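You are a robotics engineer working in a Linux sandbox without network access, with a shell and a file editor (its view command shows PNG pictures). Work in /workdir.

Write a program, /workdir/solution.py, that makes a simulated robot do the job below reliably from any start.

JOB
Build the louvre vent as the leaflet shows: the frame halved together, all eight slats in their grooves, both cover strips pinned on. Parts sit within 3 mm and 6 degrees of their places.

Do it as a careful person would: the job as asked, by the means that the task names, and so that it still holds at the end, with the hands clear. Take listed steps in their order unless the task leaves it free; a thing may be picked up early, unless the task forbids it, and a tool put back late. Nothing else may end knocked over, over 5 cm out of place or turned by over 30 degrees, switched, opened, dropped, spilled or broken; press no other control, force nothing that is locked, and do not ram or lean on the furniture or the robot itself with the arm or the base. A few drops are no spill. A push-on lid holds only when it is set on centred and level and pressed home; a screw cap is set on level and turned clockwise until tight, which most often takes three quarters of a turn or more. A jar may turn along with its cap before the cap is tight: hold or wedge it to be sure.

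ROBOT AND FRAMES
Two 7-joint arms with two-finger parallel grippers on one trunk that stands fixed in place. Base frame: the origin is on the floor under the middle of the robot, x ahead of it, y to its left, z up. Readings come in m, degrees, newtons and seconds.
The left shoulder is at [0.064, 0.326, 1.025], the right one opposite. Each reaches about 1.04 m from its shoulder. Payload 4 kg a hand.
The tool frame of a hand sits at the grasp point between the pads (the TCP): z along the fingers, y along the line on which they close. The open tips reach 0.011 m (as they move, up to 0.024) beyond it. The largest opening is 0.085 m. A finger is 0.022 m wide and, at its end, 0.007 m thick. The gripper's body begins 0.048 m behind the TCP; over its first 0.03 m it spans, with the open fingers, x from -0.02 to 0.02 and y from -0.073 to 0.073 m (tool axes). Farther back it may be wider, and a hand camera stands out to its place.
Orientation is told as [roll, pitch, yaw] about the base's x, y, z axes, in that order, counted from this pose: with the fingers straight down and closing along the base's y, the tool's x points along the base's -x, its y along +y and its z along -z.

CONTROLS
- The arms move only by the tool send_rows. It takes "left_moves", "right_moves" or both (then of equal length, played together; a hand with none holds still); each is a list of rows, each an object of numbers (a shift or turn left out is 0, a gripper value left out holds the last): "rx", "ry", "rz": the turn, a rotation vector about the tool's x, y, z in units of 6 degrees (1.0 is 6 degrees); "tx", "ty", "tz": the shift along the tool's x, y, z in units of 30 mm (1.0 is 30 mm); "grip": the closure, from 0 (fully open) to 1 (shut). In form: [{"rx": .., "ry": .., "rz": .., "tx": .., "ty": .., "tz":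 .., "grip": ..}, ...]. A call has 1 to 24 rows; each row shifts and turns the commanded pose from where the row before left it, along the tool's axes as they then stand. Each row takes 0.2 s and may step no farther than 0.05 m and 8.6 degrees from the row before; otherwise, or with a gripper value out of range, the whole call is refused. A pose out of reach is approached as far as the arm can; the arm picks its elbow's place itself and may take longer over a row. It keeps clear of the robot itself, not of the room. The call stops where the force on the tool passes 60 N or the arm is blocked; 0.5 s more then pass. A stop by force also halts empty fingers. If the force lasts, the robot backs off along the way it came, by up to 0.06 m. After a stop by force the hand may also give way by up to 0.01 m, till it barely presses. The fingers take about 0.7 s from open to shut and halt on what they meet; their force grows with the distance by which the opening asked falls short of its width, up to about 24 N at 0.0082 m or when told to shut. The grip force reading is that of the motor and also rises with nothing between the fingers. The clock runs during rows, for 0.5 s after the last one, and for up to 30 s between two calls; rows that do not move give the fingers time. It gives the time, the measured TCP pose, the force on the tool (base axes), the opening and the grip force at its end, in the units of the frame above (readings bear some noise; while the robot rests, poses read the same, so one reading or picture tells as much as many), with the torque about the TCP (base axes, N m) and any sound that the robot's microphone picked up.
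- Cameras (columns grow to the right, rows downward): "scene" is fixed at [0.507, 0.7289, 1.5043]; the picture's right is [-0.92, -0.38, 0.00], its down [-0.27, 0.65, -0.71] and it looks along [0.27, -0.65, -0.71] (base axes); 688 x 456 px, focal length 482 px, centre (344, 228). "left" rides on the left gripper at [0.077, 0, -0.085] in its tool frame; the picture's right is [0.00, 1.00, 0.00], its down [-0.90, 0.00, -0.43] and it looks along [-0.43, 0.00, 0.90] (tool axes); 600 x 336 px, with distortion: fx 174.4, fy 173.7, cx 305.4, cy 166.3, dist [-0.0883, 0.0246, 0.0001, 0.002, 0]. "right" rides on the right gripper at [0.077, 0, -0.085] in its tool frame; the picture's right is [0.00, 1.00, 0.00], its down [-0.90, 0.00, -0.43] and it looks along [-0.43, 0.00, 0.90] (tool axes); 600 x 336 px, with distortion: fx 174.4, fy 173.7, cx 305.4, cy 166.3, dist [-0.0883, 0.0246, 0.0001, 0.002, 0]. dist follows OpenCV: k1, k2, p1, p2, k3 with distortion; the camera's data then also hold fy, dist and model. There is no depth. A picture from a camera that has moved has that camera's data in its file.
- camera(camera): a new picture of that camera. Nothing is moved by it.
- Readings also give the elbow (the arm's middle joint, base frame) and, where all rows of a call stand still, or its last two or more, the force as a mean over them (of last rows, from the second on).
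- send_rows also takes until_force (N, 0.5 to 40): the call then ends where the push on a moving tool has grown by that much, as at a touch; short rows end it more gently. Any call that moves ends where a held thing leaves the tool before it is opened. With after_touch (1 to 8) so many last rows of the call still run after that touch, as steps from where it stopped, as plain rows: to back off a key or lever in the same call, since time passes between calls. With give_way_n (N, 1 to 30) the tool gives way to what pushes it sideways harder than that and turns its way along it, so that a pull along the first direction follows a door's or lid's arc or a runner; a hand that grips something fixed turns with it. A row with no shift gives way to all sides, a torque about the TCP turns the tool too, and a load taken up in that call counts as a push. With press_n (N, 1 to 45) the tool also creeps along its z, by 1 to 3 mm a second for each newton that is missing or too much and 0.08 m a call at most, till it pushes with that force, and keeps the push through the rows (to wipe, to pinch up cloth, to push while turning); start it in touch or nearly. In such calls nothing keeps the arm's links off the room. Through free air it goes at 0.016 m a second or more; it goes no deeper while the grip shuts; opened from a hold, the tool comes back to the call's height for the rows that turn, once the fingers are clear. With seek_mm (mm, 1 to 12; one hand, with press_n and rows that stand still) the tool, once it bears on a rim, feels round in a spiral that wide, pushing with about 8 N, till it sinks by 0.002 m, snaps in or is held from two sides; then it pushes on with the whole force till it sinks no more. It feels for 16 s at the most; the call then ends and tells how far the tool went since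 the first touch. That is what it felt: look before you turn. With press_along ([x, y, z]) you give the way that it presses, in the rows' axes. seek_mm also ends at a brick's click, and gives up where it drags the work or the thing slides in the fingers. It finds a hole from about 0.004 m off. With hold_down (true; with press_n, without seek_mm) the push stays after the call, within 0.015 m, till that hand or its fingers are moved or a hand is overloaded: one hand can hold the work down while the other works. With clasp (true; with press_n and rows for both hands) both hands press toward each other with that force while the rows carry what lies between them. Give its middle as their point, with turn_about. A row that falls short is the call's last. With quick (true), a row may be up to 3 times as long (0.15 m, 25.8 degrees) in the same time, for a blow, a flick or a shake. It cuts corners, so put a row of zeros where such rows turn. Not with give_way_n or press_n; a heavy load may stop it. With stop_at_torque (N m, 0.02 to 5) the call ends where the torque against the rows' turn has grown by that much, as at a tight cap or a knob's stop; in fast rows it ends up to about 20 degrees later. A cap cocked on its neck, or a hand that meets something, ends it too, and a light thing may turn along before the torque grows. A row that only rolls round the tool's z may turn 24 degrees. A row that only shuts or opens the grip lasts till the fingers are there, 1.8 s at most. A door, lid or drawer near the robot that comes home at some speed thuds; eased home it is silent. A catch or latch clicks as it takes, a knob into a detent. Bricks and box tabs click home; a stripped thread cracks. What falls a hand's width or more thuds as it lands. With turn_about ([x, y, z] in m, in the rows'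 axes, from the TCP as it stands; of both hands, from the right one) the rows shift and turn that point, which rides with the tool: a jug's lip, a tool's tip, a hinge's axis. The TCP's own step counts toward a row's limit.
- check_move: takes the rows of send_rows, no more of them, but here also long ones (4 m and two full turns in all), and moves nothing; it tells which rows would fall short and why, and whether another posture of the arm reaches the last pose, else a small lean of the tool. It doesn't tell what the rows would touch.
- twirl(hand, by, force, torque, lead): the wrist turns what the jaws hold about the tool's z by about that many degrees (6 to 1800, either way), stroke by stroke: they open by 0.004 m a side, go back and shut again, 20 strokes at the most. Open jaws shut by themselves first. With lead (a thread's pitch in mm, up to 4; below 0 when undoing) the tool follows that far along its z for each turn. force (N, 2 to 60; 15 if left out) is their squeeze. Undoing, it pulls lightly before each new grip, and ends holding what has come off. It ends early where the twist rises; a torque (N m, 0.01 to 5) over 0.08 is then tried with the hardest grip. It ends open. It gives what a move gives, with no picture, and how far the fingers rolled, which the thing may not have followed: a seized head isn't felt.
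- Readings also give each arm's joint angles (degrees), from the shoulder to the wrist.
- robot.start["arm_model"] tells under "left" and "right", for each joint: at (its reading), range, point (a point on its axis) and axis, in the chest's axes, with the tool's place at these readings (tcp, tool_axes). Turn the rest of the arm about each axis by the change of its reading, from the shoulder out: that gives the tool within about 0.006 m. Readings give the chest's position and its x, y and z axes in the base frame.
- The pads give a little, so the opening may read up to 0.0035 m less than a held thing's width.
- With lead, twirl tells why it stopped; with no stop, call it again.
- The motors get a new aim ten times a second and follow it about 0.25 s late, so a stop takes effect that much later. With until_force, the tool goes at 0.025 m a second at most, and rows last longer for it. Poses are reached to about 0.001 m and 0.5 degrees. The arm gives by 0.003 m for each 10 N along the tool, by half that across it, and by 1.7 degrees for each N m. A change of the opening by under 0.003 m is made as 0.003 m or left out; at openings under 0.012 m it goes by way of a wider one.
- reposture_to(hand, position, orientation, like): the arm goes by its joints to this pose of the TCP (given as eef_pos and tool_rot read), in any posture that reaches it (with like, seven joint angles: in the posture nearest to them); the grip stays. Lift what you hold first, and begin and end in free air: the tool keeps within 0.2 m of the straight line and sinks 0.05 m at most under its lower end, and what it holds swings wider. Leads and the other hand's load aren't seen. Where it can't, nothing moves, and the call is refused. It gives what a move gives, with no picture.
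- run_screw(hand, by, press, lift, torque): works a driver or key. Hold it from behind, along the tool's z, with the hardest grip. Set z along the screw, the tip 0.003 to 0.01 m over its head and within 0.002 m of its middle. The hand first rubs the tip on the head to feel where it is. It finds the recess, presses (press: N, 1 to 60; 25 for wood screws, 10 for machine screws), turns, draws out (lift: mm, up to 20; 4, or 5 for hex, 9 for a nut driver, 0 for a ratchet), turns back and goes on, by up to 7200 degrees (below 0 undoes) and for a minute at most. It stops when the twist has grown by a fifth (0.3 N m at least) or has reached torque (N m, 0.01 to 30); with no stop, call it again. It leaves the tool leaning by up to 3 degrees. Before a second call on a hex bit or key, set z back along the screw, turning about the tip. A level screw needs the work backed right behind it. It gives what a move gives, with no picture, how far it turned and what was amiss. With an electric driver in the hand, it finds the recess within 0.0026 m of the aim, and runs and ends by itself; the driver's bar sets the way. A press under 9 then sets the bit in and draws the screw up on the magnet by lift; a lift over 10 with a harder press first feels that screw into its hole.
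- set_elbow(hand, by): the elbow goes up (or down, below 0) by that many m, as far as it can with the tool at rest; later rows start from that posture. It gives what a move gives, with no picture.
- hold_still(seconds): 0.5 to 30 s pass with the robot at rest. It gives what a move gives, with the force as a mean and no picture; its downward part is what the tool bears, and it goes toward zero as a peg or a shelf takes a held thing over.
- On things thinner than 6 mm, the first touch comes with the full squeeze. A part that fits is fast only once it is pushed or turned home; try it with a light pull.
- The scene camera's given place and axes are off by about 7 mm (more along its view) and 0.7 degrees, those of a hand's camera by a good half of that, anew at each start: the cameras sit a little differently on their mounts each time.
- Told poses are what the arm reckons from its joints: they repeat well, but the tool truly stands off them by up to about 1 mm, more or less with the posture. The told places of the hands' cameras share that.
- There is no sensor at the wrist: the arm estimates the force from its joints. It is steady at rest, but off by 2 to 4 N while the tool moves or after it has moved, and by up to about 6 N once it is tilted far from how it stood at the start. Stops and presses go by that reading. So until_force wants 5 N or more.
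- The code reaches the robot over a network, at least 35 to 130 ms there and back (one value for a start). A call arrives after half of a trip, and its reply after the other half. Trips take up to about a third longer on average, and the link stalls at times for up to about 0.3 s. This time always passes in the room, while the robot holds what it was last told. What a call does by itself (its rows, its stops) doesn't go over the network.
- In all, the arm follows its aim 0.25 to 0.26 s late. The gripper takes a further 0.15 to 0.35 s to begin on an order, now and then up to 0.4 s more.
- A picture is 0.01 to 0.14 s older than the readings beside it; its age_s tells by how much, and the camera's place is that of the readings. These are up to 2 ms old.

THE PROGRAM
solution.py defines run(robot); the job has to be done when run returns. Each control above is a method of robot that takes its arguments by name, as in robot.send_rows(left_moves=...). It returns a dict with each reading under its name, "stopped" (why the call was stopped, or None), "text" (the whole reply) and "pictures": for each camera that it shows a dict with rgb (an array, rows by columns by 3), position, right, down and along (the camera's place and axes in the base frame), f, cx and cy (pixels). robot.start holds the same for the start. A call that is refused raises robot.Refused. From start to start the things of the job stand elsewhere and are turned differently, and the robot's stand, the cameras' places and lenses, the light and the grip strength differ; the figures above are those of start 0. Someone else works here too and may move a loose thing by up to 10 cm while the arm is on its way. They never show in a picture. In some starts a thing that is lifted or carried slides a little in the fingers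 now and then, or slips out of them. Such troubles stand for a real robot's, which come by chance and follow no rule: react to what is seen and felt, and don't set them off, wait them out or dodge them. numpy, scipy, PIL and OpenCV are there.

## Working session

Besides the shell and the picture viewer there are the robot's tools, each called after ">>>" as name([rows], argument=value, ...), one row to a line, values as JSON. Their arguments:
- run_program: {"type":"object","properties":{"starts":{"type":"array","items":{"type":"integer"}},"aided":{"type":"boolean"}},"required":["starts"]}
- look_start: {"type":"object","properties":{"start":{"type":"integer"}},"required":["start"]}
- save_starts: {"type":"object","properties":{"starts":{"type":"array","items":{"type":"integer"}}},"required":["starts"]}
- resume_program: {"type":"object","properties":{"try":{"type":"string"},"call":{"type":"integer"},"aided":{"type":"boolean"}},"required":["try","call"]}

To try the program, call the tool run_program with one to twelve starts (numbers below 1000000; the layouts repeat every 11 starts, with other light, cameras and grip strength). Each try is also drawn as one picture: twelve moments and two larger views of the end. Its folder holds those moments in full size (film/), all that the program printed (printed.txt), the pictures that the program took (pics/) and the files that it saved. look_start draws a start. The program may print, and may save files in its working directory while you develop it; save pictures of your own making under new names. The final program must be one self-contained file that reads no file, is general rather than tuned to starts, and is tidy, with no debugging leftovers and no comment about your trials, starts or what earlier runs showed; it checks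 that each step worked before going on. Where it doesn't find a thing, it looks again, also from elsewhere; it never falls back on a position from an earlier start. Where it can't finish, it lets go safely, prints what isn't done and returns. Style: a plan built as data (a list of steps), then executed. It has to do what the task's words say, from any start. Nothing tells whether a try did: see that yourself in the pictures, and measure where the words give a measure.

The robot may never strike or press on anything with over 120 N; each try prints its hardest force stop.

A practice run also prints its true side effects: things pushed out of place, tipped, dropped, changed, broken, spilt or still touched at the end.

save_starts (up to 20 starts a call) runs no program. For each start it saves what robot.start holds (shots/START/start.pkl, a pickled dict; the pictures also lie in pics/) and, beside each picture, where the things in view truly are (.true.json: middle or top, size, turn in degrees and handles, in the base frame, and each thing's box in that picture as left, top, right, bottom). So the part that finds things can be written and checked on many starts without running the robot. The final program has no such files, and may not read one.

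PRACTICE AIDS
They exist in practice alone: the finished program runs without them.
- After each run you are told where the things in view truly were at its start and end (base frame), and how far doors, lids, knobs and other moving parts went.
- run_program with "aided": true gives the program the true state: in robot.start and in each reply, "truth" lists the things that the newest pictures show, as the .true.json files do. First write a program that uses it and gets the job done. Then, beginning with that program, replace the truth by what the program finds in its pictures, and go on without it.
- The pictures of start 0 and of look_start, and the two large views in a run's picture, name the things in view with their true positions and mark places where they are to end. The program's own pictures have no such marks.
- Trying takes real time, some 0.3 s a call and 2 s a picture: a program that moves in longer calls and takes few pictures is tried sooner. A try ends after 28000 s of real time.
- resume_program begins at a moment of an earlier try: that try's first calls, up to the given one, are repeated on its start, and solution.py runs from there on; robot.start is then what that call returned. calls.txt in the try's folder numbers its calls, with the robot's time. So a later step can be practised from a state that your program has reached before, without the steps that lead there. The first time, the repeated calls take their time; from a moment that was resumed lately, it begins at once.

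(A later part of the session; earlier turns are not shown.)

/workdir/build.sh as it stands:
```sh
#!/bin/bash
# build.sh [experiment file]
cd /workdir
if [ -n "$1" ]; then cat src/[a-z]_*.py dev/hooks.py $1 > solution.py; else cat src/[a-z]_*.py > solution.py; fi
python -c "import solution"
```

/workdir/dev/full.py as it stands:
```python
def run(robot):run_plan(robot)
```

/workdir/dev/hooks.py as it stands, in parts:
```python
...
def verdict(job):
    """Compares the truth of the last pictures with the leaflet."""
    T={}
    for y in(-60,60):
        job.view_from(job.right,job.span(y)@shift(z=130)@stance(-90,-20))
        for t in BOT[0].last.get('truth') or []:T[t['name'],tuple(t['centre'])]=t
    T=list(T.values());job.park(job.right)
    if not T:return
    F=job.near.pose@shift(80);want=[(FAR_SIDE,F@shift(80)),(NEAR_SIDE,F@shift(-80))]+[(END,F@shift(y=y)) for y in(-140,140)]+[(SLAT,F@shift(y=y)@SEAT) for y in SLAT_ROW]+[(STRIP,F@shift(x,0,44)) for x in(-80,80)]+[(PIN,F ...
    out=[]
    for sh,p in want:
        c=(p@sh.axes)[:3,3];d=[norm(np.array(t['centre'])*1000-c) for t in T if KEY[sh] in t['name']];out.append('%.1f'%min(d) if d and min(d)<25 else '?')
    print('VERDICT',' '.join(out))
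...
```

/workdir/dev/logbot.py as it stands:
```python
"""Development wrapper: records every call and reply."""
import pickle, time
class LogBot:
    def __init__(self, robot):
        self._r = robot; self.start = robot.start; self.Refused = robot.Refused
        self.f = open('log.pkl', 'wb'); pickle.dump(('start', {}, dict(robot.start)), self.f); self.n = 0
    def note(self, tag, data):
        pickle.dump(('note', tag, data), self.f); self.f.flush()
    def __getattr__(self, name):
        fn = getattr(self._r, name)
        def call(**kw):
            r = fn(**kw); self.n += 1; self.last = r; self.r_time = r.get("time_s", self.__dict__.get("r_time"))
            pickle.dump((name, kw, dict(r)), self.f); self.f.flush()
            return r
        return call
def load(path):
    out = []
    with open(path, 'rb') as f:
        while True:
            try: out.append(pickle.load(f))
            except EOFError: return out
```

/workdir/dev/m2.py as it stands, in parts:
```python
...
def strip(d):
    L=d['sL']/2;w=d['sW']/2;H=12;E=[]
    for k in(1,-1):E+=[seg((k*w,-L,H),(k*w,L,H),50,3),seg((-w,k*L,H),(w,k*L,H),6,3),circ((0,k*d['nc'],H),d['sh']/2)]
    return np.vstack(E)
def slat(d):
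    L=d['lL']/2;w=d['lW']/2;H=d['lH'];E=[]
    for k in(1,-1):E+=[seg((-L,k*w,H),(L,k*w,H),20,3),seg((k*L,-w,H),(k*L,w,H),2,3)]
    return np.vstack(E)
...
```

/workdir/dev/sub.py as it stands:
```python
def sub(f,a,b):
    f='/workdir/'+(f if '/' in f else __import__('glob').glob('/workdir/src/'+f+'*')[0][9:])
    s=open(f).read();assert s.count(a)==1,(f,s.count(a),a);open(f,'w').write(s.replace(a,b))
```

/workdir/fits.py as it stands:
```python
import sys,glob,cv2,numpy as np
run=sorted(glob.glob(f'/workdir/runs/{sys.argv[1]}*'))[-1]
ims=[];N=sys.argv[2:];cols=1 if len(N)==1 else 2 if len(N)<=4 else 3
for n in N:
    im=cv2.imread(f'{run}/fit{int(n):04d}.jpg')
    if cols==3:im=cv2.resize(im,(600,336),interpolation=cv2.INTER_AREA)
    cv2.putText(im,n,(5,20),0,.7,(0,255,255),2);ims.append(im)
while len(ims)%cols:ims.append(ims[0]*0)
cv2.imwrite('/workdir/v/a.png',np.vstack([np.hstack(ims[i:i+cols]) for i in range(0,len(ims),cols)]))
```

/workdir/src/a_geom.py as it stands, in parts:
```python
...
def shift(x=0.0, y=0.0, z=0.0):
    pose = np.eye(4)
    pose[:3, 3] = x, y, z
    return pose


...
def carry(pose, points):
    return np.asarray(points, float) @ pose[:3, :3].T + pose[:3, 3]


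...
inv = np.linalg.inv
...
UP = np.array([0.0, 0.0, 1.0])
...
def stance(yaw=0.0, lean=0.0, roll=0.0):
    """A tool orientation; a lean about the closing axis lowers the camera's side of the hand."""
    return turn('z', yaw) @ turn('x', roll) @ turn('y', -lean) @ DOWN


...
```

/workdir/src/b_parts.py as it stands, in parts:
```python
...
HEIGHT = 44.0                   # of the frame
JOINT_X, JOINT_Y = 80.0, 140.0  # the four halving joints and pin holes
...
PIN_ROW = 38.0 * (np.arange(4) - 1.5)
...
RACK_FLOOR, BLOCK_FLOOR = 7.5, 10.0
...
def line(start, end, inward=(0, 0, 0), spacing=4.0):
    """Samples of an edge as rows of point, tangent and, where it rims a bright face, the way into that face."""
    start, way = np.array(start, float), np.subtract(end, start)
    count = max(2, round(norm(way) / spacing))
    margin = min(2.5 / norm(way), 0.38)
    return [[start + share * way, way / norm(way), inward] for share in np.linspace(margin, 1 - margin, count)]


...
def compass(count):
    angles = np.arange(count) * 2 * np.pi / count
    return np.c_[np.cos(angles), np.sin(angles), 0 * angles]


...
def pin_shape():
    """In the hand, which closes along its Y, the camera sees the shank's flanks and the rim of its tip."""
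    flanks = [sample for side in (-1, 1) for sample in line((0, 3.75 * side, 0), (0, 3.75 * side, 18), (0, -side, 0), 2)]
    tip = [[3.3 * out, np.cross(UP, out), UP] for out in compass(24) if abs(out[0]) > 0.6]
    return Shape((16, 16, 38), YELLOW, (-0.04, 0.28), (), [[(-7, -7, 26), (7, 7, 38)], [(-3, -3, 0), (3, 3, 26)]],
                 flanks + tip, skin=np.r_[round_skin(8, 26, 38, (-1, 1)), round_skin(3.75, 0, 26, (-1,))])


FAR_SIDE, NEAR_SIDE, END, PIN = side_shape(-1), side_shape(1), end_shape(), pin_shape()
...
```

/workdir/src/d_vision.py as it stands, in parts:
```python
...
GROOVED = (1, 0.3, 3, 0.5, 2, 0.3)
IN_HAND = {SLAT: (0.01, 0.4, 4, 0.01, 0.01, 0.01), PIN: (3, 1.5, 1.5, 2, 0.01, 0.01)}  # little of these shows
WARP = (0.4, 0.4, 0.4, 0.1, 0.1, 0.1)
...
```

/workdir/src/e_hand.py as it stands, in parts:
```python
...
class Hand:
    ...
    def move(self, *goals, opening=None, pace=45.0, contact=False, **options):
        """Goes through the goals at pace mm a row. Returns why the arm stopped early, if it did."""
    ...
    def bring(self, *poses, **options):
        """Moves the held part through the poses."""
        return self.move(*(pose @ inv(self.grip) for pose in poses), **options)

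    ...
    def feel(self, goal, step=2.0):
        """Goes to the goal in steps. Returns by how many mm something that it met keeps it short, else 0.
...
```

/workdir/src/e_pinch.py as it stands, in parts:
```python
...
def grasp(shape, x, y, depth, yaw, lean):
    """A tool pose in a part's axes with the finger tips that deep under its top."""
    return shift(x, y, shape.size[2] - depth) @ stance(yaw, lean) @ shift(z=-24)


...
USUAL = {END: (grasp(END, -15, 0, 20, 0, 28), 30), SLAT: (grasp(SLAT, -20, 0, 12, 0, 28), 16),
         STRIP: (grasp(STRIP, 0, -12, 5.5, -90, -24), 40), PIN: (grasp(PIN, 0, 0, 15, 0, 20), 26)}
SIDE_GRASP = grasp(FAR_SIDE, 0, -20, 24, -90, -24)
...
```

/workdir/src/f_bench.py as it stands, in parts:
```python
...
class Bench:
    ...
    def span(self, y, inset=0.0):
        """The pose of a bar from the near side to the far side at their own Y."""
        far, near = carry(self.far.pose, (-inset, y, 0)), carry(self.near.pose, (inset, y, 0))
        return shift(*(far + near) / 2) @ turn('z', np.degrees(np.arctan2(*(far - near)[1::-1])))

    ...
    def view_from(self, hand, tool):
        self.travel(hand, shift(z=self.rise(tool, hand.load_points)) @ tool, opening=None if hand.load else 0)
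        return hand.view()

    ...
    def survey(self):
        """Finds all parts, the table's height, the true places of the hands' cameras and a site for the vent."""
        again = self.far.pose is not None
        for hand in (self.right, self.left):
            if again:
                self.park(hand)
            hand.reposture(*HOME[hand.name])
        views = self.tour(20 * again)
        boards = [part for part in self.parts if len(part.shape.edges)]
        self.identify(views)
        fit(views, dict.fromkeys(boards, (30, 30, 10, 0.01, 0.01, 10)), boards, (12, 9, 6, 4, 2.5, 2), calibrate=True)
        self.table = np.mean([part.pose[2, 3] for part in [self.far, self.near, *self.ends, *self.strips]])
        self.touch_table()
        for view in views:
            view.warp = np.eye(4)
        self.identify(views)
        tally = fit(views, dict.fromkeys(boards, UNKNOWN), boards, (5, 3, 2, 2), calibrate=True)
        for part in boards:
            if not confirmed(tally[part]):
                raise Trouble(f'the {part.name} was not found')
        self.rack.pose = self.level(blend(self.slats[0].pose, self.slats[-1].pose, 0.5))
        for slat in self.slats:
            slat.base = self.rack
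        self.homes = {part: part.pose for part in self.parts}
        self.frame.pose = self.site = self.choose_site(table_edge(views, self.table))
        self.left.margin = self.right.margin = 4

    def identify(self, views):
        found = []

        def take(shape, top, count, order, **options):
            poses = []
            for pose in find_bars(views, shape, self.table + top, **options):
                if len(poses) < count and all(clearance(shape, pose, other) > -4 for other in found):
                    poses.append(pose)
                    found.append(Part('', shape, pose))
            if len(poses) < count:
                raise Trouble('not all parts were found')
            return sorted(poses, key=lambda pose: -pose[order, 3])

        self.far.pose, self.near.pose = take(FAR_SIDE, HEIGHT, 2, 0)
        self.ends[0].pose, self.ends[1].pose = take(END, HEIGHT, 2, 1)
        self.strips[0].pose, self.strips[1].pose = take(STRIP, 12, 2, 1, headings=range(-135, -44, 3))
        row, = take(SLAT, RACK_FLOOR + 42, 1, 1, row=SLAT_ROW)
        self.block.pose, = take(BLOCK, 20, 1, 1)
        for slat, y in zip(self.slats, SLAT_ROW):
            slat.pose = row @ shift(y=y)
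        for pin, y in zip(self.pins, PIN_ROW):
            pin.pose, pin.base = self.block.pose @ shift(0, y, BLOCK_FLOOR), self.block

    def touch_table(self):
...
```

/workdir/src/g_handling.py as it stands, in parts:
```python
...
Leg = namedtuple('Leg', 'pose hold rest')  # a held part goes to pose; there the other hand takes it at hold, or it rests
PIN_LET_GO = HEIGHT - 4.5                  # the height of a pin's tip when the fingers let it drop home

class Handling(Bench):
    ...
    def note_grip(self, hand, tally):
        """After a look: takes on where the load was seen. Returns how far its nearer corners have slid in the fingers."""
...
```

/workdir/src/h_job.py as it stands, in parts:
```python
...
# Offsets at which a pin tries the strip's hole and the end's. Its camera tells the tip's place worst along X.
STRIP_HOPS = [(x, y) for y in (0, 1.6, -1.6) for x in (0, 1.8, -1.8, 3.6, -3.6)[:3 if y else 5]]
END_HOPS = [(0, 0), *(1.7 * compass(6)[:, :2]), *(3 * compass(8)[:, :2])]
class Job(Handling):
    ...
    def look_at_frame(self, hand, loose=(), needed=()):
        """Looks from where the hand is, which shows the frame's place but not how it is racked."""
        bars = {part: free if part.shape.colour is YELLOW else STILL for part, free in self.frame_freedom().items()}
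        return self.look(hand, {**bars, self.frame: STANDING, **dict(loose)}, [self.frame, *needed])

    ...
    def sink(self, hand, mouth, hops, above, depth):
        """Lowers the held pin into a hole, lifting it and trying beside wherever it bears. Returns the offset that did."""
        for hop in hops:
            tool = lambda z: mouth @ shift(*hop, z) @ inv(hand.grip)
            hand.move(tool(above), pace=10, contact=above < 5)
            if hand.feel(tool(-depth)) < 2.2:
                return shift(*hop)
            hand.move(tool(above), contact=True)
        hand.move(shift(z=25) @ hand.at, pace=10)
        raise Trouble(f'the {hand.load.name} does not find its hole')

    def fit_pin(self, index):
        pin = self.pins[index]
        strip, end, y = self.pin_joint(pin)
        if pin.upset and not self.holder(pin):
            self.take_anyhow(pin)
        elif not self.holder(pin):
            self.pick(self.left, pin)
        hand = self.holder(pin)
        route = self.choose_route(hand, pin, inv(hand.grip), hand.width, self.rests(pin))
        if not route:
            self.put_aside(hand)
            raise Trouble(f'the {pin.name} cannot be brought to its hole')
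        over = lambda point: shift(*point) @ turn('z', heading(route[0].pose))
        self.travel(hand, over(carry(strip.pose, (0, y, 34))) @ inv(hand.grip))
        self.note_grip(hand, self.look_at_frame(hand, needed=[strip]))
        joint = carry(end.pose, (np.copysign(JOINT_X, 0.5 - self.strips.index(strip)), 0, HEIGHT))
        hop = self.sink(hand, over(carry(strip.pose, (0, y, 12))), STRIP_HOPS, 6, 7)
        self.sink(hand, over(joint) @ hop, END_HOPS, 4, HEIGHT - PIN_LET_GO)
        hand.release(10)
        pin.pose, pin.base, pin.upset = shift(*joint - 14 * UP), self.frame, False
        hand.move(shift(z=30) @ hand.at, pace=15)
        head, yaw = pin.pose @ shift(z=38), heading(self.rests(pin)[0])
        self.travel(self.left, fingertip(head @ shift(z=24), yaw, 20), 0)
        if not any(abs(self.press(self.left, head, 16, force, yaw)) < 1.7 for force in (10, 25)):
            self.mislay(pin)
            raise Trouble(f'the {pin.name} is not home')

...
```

View /workdir/v/a.png

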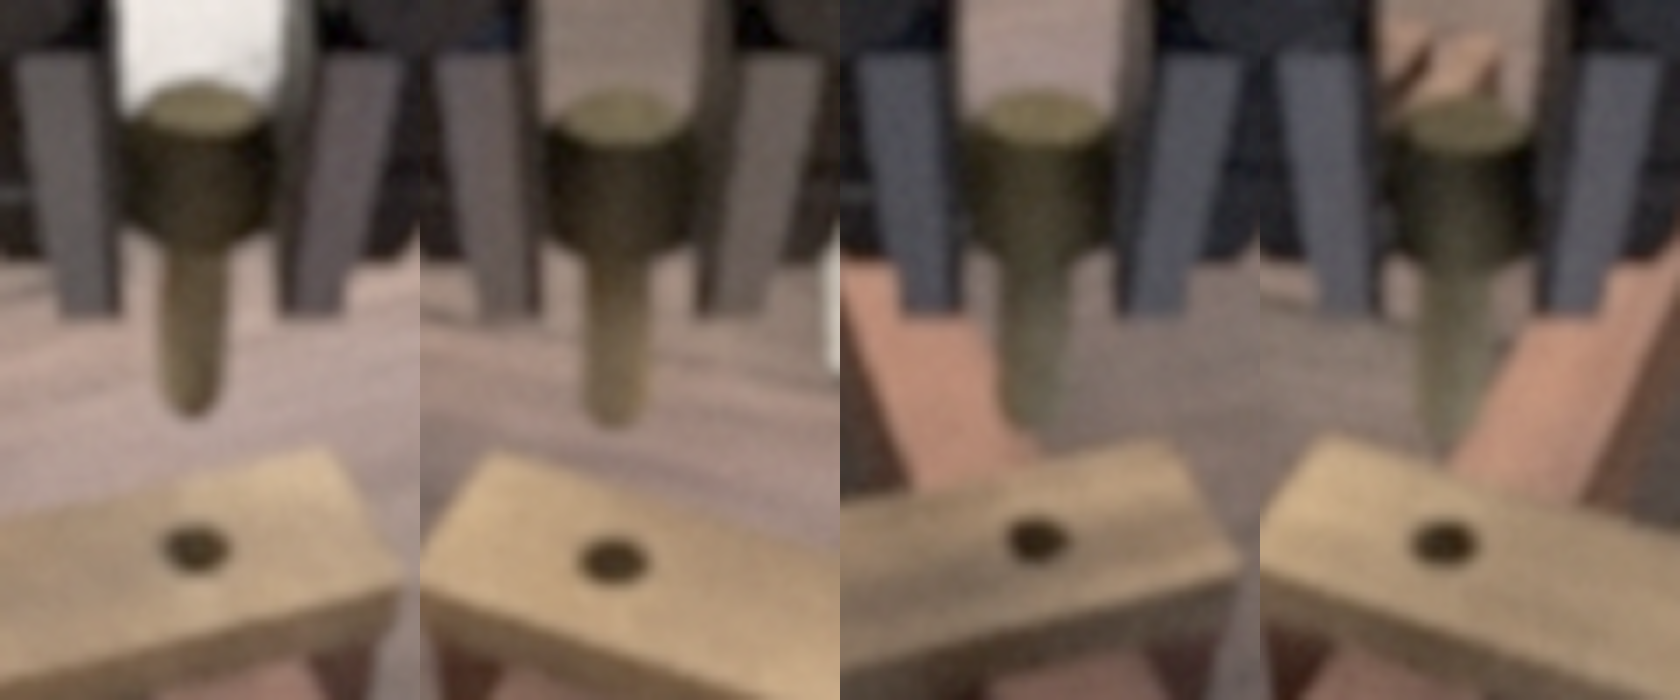

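```bash
cd /workdir && python - <<'E'
import sys;sys.path.insert(0,'dev')
from sub import sub
sub('b_','''    flanks = [sample for side in (-1, 1) for sample in line((0, 3.75 * side, 0), (0, 3.75 * side, 18), (0, -side, 0), 2)]
    tip = [[3.3 * out, np.cross(UP, out), UP] for out in compass(24) if abs(out[0]) > 0.6]
''','''    flanks = [sample for side in (-3.6, 3.6) for sample in line((0, side, 1), (0, side, 18), spacing=2)]
    tip = [[2.6 * out, np.cross(UP, out), 0 * UP] for out in compass(24) if abs(out[0]) > 0.8]
''')
sub('d_v','''PIN: (3, 1.5, 1.5, 2, 0.01, 0.01)}''','''PIN: (3, 0.7, 0.3, 0.01, 0.01, 0.01)}''')
sub('e_p','''grasp(PIN, 0, 0, 15, 0, 20)''','''grasp(PIN, 0, 0, 12.5, 0, 20)''')
sub('g_','''PIN_LET_GO = HEIGHT - 4.5 ''','''PIN_LET_GO = HEIGHT - 6.5 ''')
sub('f_','''        for slat in self.slats:
            slat.base = self.rack
''','''        for slat in self.slats:
            slat.base = self.rack
        for pin, y in zip(self.pins, PIN_ROW):
            pin.pose, pin.base = self.block.pose @ shift(0, y, BLOCK_FLOOR), self.block
''')
sub('f_','''            slat.pose = row @ shift(y=y)
        for pin, y in zip(self.pins, PIN_ROW):
            pin.pose, pin.base = self.block.pose @ shift(0, y, BLOCK_FLOOR), self.block
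''','''            slat.pose = row @ shift(y=y)
''')
sub('h_','''        self.note_grip(hand, self.look_at_frame(hand, needed=[strip]))
        joint = carry(end.pose, (np.copysign(JOINT_X, 0.5 - self.strips.index(strip)), 0, HEIGHT))
        hop = self.sink(hand, over(carry(strip.pose, (0, y, 12))), STRIP_HOPS, 6, 7)
''','''        self.look_at_frame(hand, needed=[strip])
        mouth = lambda z: over(carry(strip.pose, (0, y, 12 + z)))
        hand.bring(mouth(6), pace=10)
        short, hop = hand.feel(mouth(-8) @ inv(hand.grip)), np.eye(4)
        if short > 2.2:
            hand.grip = hand.grip @ shift(z=8 - short)
            hand.bring(mouth(9), pace=10)
            self.note_grip(hand, self.look_at_frame(hand))
            hop = self.sink(hand, mouth(0), STRIP_HOPS, 3, 6)
        joint = carry(end.pose, (np.copysign(JOINT_X, 0.5 - self.strips.index(strip)), 0, HEIGHT))
''')
sub('h_','''self.sink(hand, over(joint) @ hop, END_HOPS, 4, HEIGHT - PIN_LET_GO)''','''self.sink(hand, over(joint) @ hop, END_HOPS, 3, HEIGHT - PIN_LET_GO)''')
sub('h_','''            hand.move(tool(above), pace=10, contact=above < 5)
''','''            hand.move(tool(above), pace=10, contact=True)
''')
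sub('h_','''for x in (0, 1.8, -1.8, 3.6, -3.6)[:3 if y else 5]]''','''for x in (0, 2, -2, 4, -4, 6, -6)[:3 if y else 7]]''')
sub('dev/hooks.py','''            for y in(-60,60)''' if 0 else '''    for y in(-60,60):
        job.view_from(job.right,job.span(y)@shift(z=130)@stance(-90,-20))''','''    for y in(-170,0):
        job.view_from(job.right,job.span(y)@shift(z=130)@stance(-90,-20))''')
E
./build.sh dev/full.py
```

```text
(no output)
```

>>> run_program(starts=[2,7], aided=true)

```text
start 2: the program ran to its end; ended at 1329 s after 682 calls; force stops 0; side effects: none; picture: runs/027_start2/film.png
truly, at the start (base frame, m): far vent side middle [0.824, -0.016, 0.762], turned -79.0 degrees; near vent side middle [0.568, 0.028, 0.762], turned -92.0 degrees; vent end middle [0.801, -0.229, 0.762], turned -92.0 degrees; cover strip middle [0.77, -0.338, 0.746], turned -3.0 degrees; vent end middle [0.687, -0.285, 0.762], turned -93.0 degrees; cover strip middle [0.694, -0.419, 0.746], turned -1.0 degrees; louvre slat middle [0.726, 0.437, 0.769], turned -81.0 degrees; louvre slat middle [0.73, 0.409, 0.769], turned -81.0 degrees; louvre slat middle [0.735, 0.38, 0.769], turned -81.0 degrees; louvre slat middle [0.739, 0.351, 0.769], turned -81.0 degrees; louvre slat middle [0.744, 0.323, 0.769], turned -81.0 degrees; louvre slat middle [0.748, 0.294, 0.769], turned -81.0 degrees; louvre slat middle [0.752, 0.265, 0.769], turned -81.0 degrees; louvre slat middle [0.757, 0.237, 0.769], turned -81.0 degrees; headed pin middle [0.613, 0.347, 0.769], turned -89.0 degrees; headed pin middle [0.613, 0.309, 0.769], turned -89.0 degrees
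truly, at the end (base frame, m): far vent side middle [0.753, -0.014, 0.762], turned -101.0 degrees; near vent side middle [0.595, 0.016, 0.762], turned -101.0 degrees; vent end middle [0.7, 0.138, 0.762], turned -101.0 degrees; cover strip middle [0.753, -0.014, 0.79], turned 80.0 degrees; vent end middle [0.648, -0.137, 0.762], turned -101.0 degrees; cover strip middle [0.596, 0.015, 0.79], turned 79.0 degrees; louvre slat middle [0.654, -0.099, 0.764], turned -101.0 degrees; louvre slat middle [0.661, -0.071, 0.764], turned -101.0 degrees; louvre slat middle [0.666, -0.042, 0.764], turned -101.0 degrees; louvre slat middle [0.672, -0.014, 0.764], turned -101.0 degrees; louvre slat middle [0.678, 0.015, 0.764], turned -101.0 degrees; louvre slat middle [0.682, 0.043, 0.764], turned -101.0 degrees; louvre slat middle [0.688, 0.072, 0.764], turned -101.0 degrees; louvre slat middle [0.693, 0.1, 0.764], turned -101.0 degrees; headed pin middle [0.613, 0.347, 0.769], turned -89.0 degrees; headed pin middle [0.613, 0.309, 0.769], turned -89.0 degrees
[85] end 2: the sides do not stand square to each other
[123] end 2: the end 2 has not dropped home
[278] slat 7: the slat 7 has slid in the fingers
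[296] slat 7: the slat 7 has slid in the fingers
[349] cover strip 1: the cover strip 1 slipped out of the fingers
[394] pin 1: the pin 1 cannot be brought to its hole
[434] pin 1: the pin 1 was not found
[475] pin 1: the pin 1 was not found
[517] pin 1: the pin 1 was not found
[559] pin 1: the pin 1 was not found
[600] pin 1: the pin 1 was not found
[640] pin 1: the pin 1 was not found
[680] pin 1: the pin 1 was not found
[682] Not done: pin 1, pin 2, pin 3, pin 4, last check, withdrawing

start 7: the program ran to its end; ended at 775 s after 490 calls; force stops 0; side effects: none; picture: runs/027_start7/film.png
truly, at the start (base frame, m): far vent side middle [0.821, -0.03, 0.762], turned -116.0 degrees; near vent side middle [0.657, 0.029, 0.762], turned -75.0 degrees; vent end middle [0.724, -0.234, 0.762], turned -94.0 degrees; cover strip middle [0.732, -0.338, 0.746], turned -4.0 degrees; vent end middle [0.749, -0.289, 0.762], turned -90.0 degrees; cover strip middle [0.791, -0.426, 0.746], turned -1.0 degrees; louvre slat middle [0.776, 0.433, 0.769], turned -94.0 degrees; louvre slat middle [0.774, 0.404, 0.769], turned -94.0 degrees; louvre slat middle [0.772, 0.375, 0.769], turned -94.0 degrees; louvre slat middle [0.77, 0.346, 0.769], turned -94.0 degrees; louvre slat middle [0.768, 0.317, 0.769], turned -94.0 degrees; louvre slat middle [0.766, 0.288, 0.769], turned -94.0 degrees; louvre slat middle [0.764, 0.259, 0.769], turned -94.0 degrees; louvre slat middle [0.761, 0.23, 0.769], turned -94.0 degrees; headed pin middle [0.615, 0.399, 0.769], turned -90.0 degrees; headed pin middle [0.615, 0.361, 0.769], turned -90.0 degrees
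truly, at the end (base frame, m): far vent side middle [0.732, 0.034, 0.762], turned -95.0 degrees; near vent side middle [0.572, 0.048, 0.762], turned -95.0 degrees; vent end middle [0.665, 0.181, 0.762], turned -95.0 degrees; cover strip middle [0.732, 0.034, 0.79], turned 84.0 degrees; vent end middle [0.639, -0.098, 0.762], turned -95.0 degrees; cover strip middle [0.572, 0.049, 0.79], turned 84.0 degrees; louvre slat middle [0.641, -0.06, 0.764], turned -95.0 degrees; louvre slat middle [0.644, -0.031, 0.764], turned -95.0 degrees; louvre slat middle [0.647, -0.002, 0.764], turned -95.0 degrees; louvre slat middle [0.651, 0.026, 0.764], turned -95.0 degrees; louvre slat middle [0.653, 0.055, 0.764], turned -95.0 degrees; louvre slat middle [0.656, 0.084, 0.764], turned -95.0 degrees; louvre slat middle [0.659, 0.113, 0.764], turned -95.0 degrees; louvre slat middle [0.662, 0.142, 0.764], turned -95.0 degrees; headed pin middle [0.585, 0.188, 0.789], turned -73.0 degrees; headed pin middle [0.559, -0.091, 0.789], turned -109.0 degrees
[98] end 2: the sides do not stand square to each other
[245] slat 8: the slat 8 slipped out of the fingers
[316] cover strip 1: the cover strip 1 slipped out of the fingers
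[485] The louvre vent is built.
[490] VERDICT 1.4 0.7 1.3 0.9 0.7 0.5 0.5 1.1 0.4 0.5 0.7 0.9 0.6 1.4 0.9 0.4 ? ?
```

```bash
cd /workdir && cat > lg <<'E'
#!/bin/bash
# lg RUN from to [all]
f=$(ls -d /workdir/runs/$1* | tail -1)/dev.txt
if [ "$4" = all ]; then pat='^$'; elif [ "$4" = fits ]; then pat='  move\|   frame'; else pat='  move\|   frame\|   end . \+\[\|far side \+\[\|near side \+\[\|^[^ ]* fit \|====\|SEATED True\|EASE True'; fi
awk -F'[][]' -v a=$2 -v b=$3 '$2>=a && $2<=b' $f | grep -v "$pat" | cut -c1-${W:-160}
E
chmod +x lg; ./lg 027_start2 56 150 fits; ./lg 027_start2 270 435
```

```text
[56] fit right 1 warp [ 0.01  0.01 -0.23 -0.08  0.09  0.  ] ((6, 4, 2.5, 2),)
[56]        near side  [ 0.07 -0.3  -0.   -0.   -0.    0.08] [[116, 116], [53, 53]]  TRUE [-0.5  0.2  0.1]
[56]        far side  [ 0.25  0.05  0.   -0.   -0.   -0.05] [[102, 102], [43, 44]]  TRUE [-0.5 -0.4  0.1]
[56] ==== near side
[56] ---- begin end 1
[60] fit right 2 warp [-0.03  0.11 -0.19 -0.07 -0.01  0.02] ((6, 4, 2.5, 2),)
[60]        far side  [ 0.15 -0.06  0.   -0.   -0.   -0.04] [[175, 175], [96, 96]]  TRUE [-0.7 -0.3  0.1]
[60]        near side  [ 0.18  0.08 -0.   -0.   -0.   -0.08] [[175, 175], [96, 96]]  TRUE [-0.7  0.1  0.1]
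[60] SIDE_ERRORS [0.24 0.28]
[62] fit right 1 warp [ 0.    0.13 -0.1  -0.   -0.    0.  ] ((6, 4, 2.5, 2),)
[62]        end 1  [-0.19  0.07  0.   -0.    0.   -0.23] [[60, 70], [16, 16]]  TRUE [-0.   0.4  0.1]
[67] fit right 1 warp [ 0.01  0.45 -0.33  0.1  -0.03 -0.04] ((6, 4, 2.5, 2),)
[67]        far side  [-0.03  0.89 -0.    0.    0.    0.11] [[1, 1], [15, 30]] missed TRUE [-0.6 -1.2  0.1]
[67]        near side  [-0.03  0.52  0.    0.    0.    0.11] [[64, 64], [32, 32]]  TRUE [-0.7 -0.4  0.1]
[67]        end 1 HELD [-1.3   0.18 -1.66  0.1   1.27 -0.4 ] [[9, 16], [23, 41]] missed TRUE [ 0.  -0.7  1.6]
[67] NOTE_GRIP 1.7
[70] EASE True
[71] fit right 1 warp [-0.  0. -0.  0.  0. -0.] ((6, 4, 2.5, 2),)
[71]        end 1 HELD [ 1.71  0.06  1.82 -0.16 -1.63  0.18] [[10, 17], [39, 41]] missed TRUE [-0.4 -0.6 -0.6]
[71] NOTE_GRIP 2.1
[81] PRESS 0.3 5s
[81] ==== end 1
[81] ---- begin end 2
[85] fit right 2 warp [-0.14  0.09 -0.28 -0.06  0.04  0.01] ((6, 4, 2.5, 2),)
[85]        far side  [ 1.94  0.15  0.   -0.   -0.   -0.27] [[176, 176], [95, 96]]  TRUE [0.2 0.2 0.1]
[85]        near side  [ 0.8   0.05 -0.   -0.   -0.   -0.89] [[176, 176], [91, 96]]  TRUE [-0.5 -0.2  0.1]
[85]        end 1  [ 3.08 -0.06 -0.   -0.   -0.    0.03] [[68, 82], [20, 22]]  TRUE [-0.8  0.3  0.1]
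[85] SIDE_ERRORS [3.15 2.08]
[85] PRINT end 2: the sides do not stand square to each other
[85] ---- begin near side
[87] fit right 1 warp [ 0.    0.01 -0.31 -0.02  0.   -0.  ] ((6, 4, 2.5, 2),)
[87]        near side  [ 0.11 -0.2   0.   -0.   -0.    0.  ] [[119, 119], [56, 58]]  TRUE [-0.6 -0.   0.1]
[93] fit right 1 warp [-0.01  0.02 -0.42 -0.04  0.19  0.01] ((6, 4, 2.5, 2),)
[93]        far side  [-0.59 -0.49  0.   -0.   -0.    0.11] [[75, 75], [42, 42]]  TRUE [0.8 0.7 0.1]
[93]        near side HELD [ 0.32  0.99 -1.72  1.01  0.24 -0.01] [[49, 53], [21, 23]]  TRUE [-0.3  0.3  1.8]
[93] NOTE_GRIP 4.7
[98] fit right 1 warp [ 0.01  0.01 -0.18 -0.11  0.11  0.  ] ((6, 4, 2.5, 2),)
[98]        near side  [ 0.06 -0.7  -0.   -0.   -0.    0.01] [[117, 117], [53, 53]]  TRUE [-0.   0.3  0.1]
[98]        far side  [ 0.6   0.53  0.   -0.   -0.   -0.13] [[103, 103], [44, 45]]  TRUE [0.2 0.2 0.1]
[98] ==== near side
[98] ---- begin end 2
[102] fit right 2 warp [ 0.01 -0.05 -0.26 -0.03 -0.01 -0.01] ((6, 4, 2.5, 2),)
[102]        far side  [ 0.24 -0.17  0.   -0.   -0.    0.  ] [[175, 175], [96, 96]]  TRUE [-0.1  0.3  0.1]
[102]        near side  [ 0.25  0.14  0.   -0.   -0.   -0.09] [[174, 174], [87, 96]]  TRUE [-0.3  0.1  0.1]
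[102]        end 1  [ 0.38 -0.07 -0.   -0.   -0.   -0.1 ] [[69, 82], [20, 22]]  TRUE [-1.1  0.4  0.1]
[102] SIDE_ERRORS [0.34 1.16]
[104] fit right 1 warp [ 0.01  0.04 -0.02  0.03  0.   -0.  ] ((6, 4, 2.5, 2),)
[104]        end 2  [ 0.14  0.41  0.   -0.    0.   -0.08] [[66, 70], [16, 16]]  TRUE [-0.4 -0.6  0.1]
[109] fit right 1 warp [ 0.01  0.32 -0.24  0.17 -0.02 -0.03] ((6, 4, 2.5, 2),)
[109]        far side  [-0.14  0.83 -0.   -0.    0.    0.02] [[4, 4], [17, 30]] missed TRUE [ 0.1 -0.5  0.1]
[109]        near side  [-0.13  0.84  0.   -0.    0.    0.03] [[69, 69], [34, 35]]  TRUE [-0.1 -0.7  0.1]
[109]        end 1  [-0.18  0.84 -0.   -0.    0.    0.02] [[11, 11], [0, 0]]  TRUE [-1.  -0.5  0.1]
[109]        end 2 HELD [-1.52  0.17 -0.63 -0.43  1.26  0.02] [[12, 16], [21, 41]]  TRUE [ 0.6 -0.9  1.8]
[109] NOTE_GRIP 2.3
[112] EASE True 5s
[113] fit right 1 warp [-0.  0.  0. -0.  0.  0.] ((6, 4, 2.5, 2),)
[113]        end 2 HELD [ 1.79  0.09  1.79  0.12 -1.54 -0.07] [[14, 16], [35, 41]]  TRUE [-0.5 -0.4 -0.3]
[113] NOTE_GRIP 2.1
[123] PRESS 19.7
[123] PRINT end 2: the end 2 has not dropped home
[133] fit right 5 warp [-0.13  0.02  0.38 -0.03  0.01 -0.04] ()
[133] SEARCH 5 80000 share 0.47 [ 646.58 -132.43  779.81] tilt 33 7s TRUE [-0.7  0.4 -0. ]
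[133] STANDS_READY False
[133] ---- begin end 2
[134] CAN_FOLLOW True
[134] CHOOSE_ROUTE [array([ 687., -285.,  740.])]
[134] CHOOSE_PINCH ('right', np.float64(6.3), np.float64(20.0), 36, array([  5.84,  -0.  ,  58.1 ,  21.94,  -0.  , 178.66]), array([  5.84,  -0.  ,  58.1 ,  21.
[144] FEEL 0.0
[147] CAN_FOLLOW True
[147] CHOOSE_ROUTE [array([ 687., -285.,  740.])]
[271]        slat 6  [-0.    0.59 -0.92 -0.45  0.1  -0.16] [[47, 47], [0, 0]]  TRUE [ 0.1 -0.7  0.8]
[271] ---- begin slat 7
[273]        slat 7  [ 0.33  0.47 -0.   -0.    0.    0.48] [[34, 35], [3, 3]]  TRUE [-0.1  0.5  0.6]
[278]        slat 7 HELD [ 0.    0.3   2.78 -0.    0.   -0.  ] [[1, 2], [3, 3]] missed TRUE [-0.5  0.1 -4.6] BIG at [0.654, -0.099, 0.808] yaw -101.0 tilt 35
[278] NOTE_GRIP 2.8
[278] PRINT slat 7: the slat 7 has slid in the fingers
[279] CAN_FOLLOW True
[279] CHOOSE_ROUTE [array([700., 139., 784.])]
[286] FEEL 50.2 9s
[289] ---- begin slat 7
[291]        slat 7  [ 0.44 -0.34 -0.    0.   -0.   -0.77] [[29, 37], [3, 3]]  TRUE [ 0.5 -0.1  0.2]
[296]        slat 7 HELD [ 0.    0.28  2.99 -0.    0.   -0.  ] [[1, 2], [3, 3]] missed TRUE [ 0.1  0.6 -6.2] BIG at [0.655, -0.099, 0.808] yaw -101.0 tilt 35
[296] NOTE_GRIP 3.0
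[296] PRINT slat 7: the slat 7 has slid in the fingers
[297] CAN_FOLLOW True
[297] CHOOSE_ROUTE [array([700., 139., 784.])]
[303] FEEL 51.2 7s
[306] ---- begin slat 7
[308]        slat 7  [ 1.27  0.07  0.   -0.    0.   -0.25] [[25, 30], [3, 3]]  TRUE [ 0.7 -0.3  0.2]
[313]        slat 7 HELD [ 0.    0.36 -0.2  -0.    0.   -0.  ] [[2, 4], [3, 3]] missed TRUE [-0.  -0.  -0.2]
[313] NOTE_GRIP 0.4
[320]        slat 7  [-0.12  0.42 -1.4  -0.28 -0.01 -0.13] [[46, 46], [0, 0]]  TRUE [ 0.3 -0.1  1. ]
[320] ---- begin slat 8
[322]        slat 8  [ 0.7   0.35  0.   -0.    0.    0.37] [[35, 35], [3, 3]]  TRUE [-0.1 -0.1  0.6]
[327]        slat 8 HELD [ 0.    0.4   2.01 -0.    0.   -0.  ] [[1, 2], [3, 3]] missed TRUE [-0.4 -0.3 -5.5] BIG at [0.649, -0.127, 0.807] yaw -101.0 tilt 35
[327] NOTE_GRIP 2.0
[334]        slat 8  [ 1.1  -0.33  0.58 -0.02 -0.22  0.1 ] [[45, 48], [0, 0]]  TRUE [-1.8 -0.1 -0.4]
[334] ---- begin checking the slats
[339]        slat 1  [-0.14  0.11 -1.61 -0.02  0.07  0.05] [[42, 46], [0, 0]]  TRUE [ 0.  -0.2  1.6]
[339]        slat 2  [-0.12  0.14 -1.58 -0.19  0.4   0.06] [[42, 46], [0, 0]]  TRUE [0.1 0.1 1.3]
[339]        slat 3  [-0.11 -0.02 -1.76  0.05 -0.08  0.05] [[91, 92], [0, 0]]  TRUE [-0.3 -0.2  1.9]
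[339]        slat 4  [-0.1   0.07 -1.64 -0.23 -0.36  0.45] [[60, 74], [0, 0]]  TRUE [1.  0.2 1.3]
[339]        slat 5  [-0.08  0.01 -1.58  0.09 -0.1   0.1 ] [[62, 62], [0, 0]]  TRUE [ 0.3 -0.1  1.6]
[339]        slat 6  [-0.06  0.18 -0.13 -0.3   0.49  0.09] [[47, 47], [0, 0]]  TRUE [-0.7 -0.1 -0.1]
[339]        slat 7  [-0.05  0.13 -0.58 -0.15  0.03  0.01] [[46, 46], [0, 0]]  TRUE [-0.1 -0.4  0.6]
[339]        slat 8  [-0.04  0.12 -0.41 -0.16 -0.17  0.02] [[46, 46], [0, 0]]  TRUE [-1.8 -0.3  0.3]
[339] ---- begin squaring the louvre
[343] SIDE_ERRORS [0.63 0.16]
[343] ---- begin cover strip 1
[345]        cover strip 1  [-0.   -0.84 -0.   -0.   -0.    0.01] [[106, 106], [11, 11]]  TRUE [-0.1  0.5  0.1]
[349] PRINT cover strip 1: the cover strip 1 slipped out of the fingers
[360] SEARCH 5 80000 share 0.66 [ 769.53 -338.17  746.36] tilt 3 7s TRUE [-0.1 -1.5 -0.4]
[360] STANDS_READY True
[360] ---- begin cover strip 1
[362]        cover strip 1  [ 0.86 -0.98 -0.   -0.   -0.    0.  ] [[105, 105], [11, 11]]  TRUE [-0.7 -0.5  0.1]
[367]        cover strip 1 HELD [ 0.33  0.   -0.16  0.11  0.06 -0.01] [[44, 45], [0, 0]]  TRUE [0.2 0.8 0.1]
[367] NOTE_GRIP 0.4
[372]        cover strip 1  [-0.2   0.09 -0.   -0.    0.    0.07] [[103, 105], [11, 11]]  TRUE [-0.   0.8  0.1]
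[372] ---- begin cover strip 2
[374]        cover strip 2  [ 0.45  0.12 -0.   -0.    0.    0.07] [[106, 106], [11, 11]]  TRUE [-0.9 -0.4  0.1]
[379]        cover strip 1  [ 0.32  0.05  0.   -0.   -0.    0.16] [[79, 79], [0, 0]]  TRUE [-0.3  0.8  0.1]
[379]        cover strip 2 HELD [ 0.18 -0.01 -1.25 -0.24  0.03  0.02] [[42, 44], [0, 0]]  TRUE [-0.9  0.   1.1]
[379] NOTE_GRIP 2.0
[384]        cover strip 1  [-0.18 -0.36  0.   -0.   -0.   -0.05] [[89, 89], [11, 11]]  TRUE [-0.2  1.1  0.1]
[384]        cover strip 2  [-0.28 -0.52 -0.   -0.   -0.   -0.11] [[102, 104], [11, 11]]  TRUE [-0.1  0.3  0.1]
[384] ---- begin pin 1
[387]        pin block  [-0.24 -0.45  0.    0.    0.    0.  ] [[38, 38], [13, 13]]  
[390] CHOOSE_ROUTE None
[391] FEEL 16.1
[394] PRINT pin 1: the pin 1 cannot be brought to its hole
[404] SEARCH 5 80000 share 0.00 [648.56  96.5  763.57] tilt 96 7s TRUE [194.6  70.8  59.8] BIG at [0.613, 0.309, 0.769] yaw -89.0 tilt 0
[424] SEARCH 14 250000 share 0.05 [724.63  58.36 756.79] tilt 98 29s TRUE [ 211.    -7.3 -175.7] BIG at [0.613, 0.309, 0.769] yaw -89.0 tilt 0
[434] SEARCH 5 30000 share 0.00 [777.7   11.93 766.69] tilt 152 5s TRUE [-251.5  170.5 -151.8] BIG at [0.613, 0.309, 0.769] yaw -89.0 tilt 0
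[434] PRINT pin 1: the pin 1 was not found
```

```bash
cd /workdir && ./lg 027_start2 108 124 all | grep "move\|EASE"; ./lg 027_start2 345 350 all;  ./lg 027_start7 312 317 all; python fits.py 027_start2 67 71 109 113
```

```text
[108]   move right [ 616.3 -130.   837.3] err [-0.09  0.63  0.06] F [ 1.2 -0.2  0. ] w 20.1 st 481 
[110]   move right [ 611.8 -138.1  834.7] err [-0.18  0.56  0.38] F [ 1.  -0.5 -0.9] w 20.1 st 424 
[111]   move right [ 611.6 -138.6  827.6] err [-0.36  0.06 -0.12] F [2.4 0.  0.1] w 20.1 st 422 
[112]   move right [ 613.8 -129.6  810. ] err [ 0.    0.18 -0.4 ] F [0.8 0.  1.7] w 20.1 st 469 
[112] EASE True 5s
[115]   move right [ 614.1 -129.4  840.2] err [ 0.3   0.38 -0.2 ] F [ 1.4 -1.4  0.8] w 30.4 st 474 
[116]   move right [ 512.9 -107.1  846. ] err [0.4  0.63 0.09] F [ 2.  -0.7  0.6] w 0.0 st 410 
[117]   move right [ 512.4 -107.3  812.8] err [-0.1   0.43 -0.11] F [ 2.1 -1.5 -0.6] w 0.0 st 404 
[118]   move right [ 523.4 -109.6  797.3] err [1.12 0.21 0.39] F [ 0.5 -0.2  0.9] w 0.0 st 409 
[119]   move right [ 513.3 -107.6  845.9] err [ 0.8   0.13 -0.01] F [ 2.  -1.3  0.5] w 0.0 st 412 
[120]   move right [ 632.2 -133.   841.3] err [ 0.92 -0.04  0.06] F [ 0.7 -1.2  0.5] w 0.0 st 495 
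[122]   move right [ 631.9 -132.6  829.9] err [ 0.62  0.36 22.66] F [ 0.3 -2.1  2. ] w 0.0 st 492 stopped in row 7 (right hand): the force on the tool changed b
[123]   move right [ 630.8 -133.2  840. ] err [-0.48 -0.24 -1.24] F [ 1.5 -1.  -0.2] w 0.0 st 492 
[124]   move right [ 624.9 -130.1  893.6] err [ 0.96 -0.37  0.85] F [ 0.6 -0.7  0.1] w 0.0 st 490 
[345] fit right 1 warp [-0.    0.01  0.02 -0.07  0.   -0.  ] ((6, 4, 2.5, 2),)
[345]        cover strip 1  [-0.   -0.84 -0.   -0.   -0.    0.01] [[106, 106], [11, 11]]  TRUE [-0.1  0.5  0.1]
[346]   move right [ 747.7 -337.5  799. ] err [ 0.12 -0.49  0.68] F [1.4 0.  0.4] w 40.0 st 565 
[347]   move right [ 747.5 -337.5  768.3] err [-0.04 -0.5  -0.02] F [ 1.7 -0.1  1.9] w 40.0 st 563 
[349] PRINT cover strip 1: the cover strip 1 slipped out of the fingers
[312] fit right 1 warp [ 0.01  0.01  0.08 -0.03  0.   -0.  ] ((6, 4, 2.5, 2),)
[312]        cover strip 1  [ 0.78 -0.7  -0.   -0.    0.    0.02] [[100, 100], [11, 11]]  TRUE [-0.3  1.1  0.4]
[313]   move right [ 709.3 -336.9  798.3] err [ 0.24 -0.02  0.35] F [ 0.5 -1.3  0.3] w 39.9 st 527 
[314]   move right [ 708.5 -336.8  766.9] err [-0.54  0.08 -1.05] F [-0.9  0.   0.8] w 39.9 st 525 
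[316] PRINT cover strip 1: the cover strip 1 slipped out of the fingers
[317]   move right [ 715.2 -170.7  891.4] err [ 0.81 -0.12 -0.25] F [2.1 0.2 0.7] w 0.0 st 542 
```

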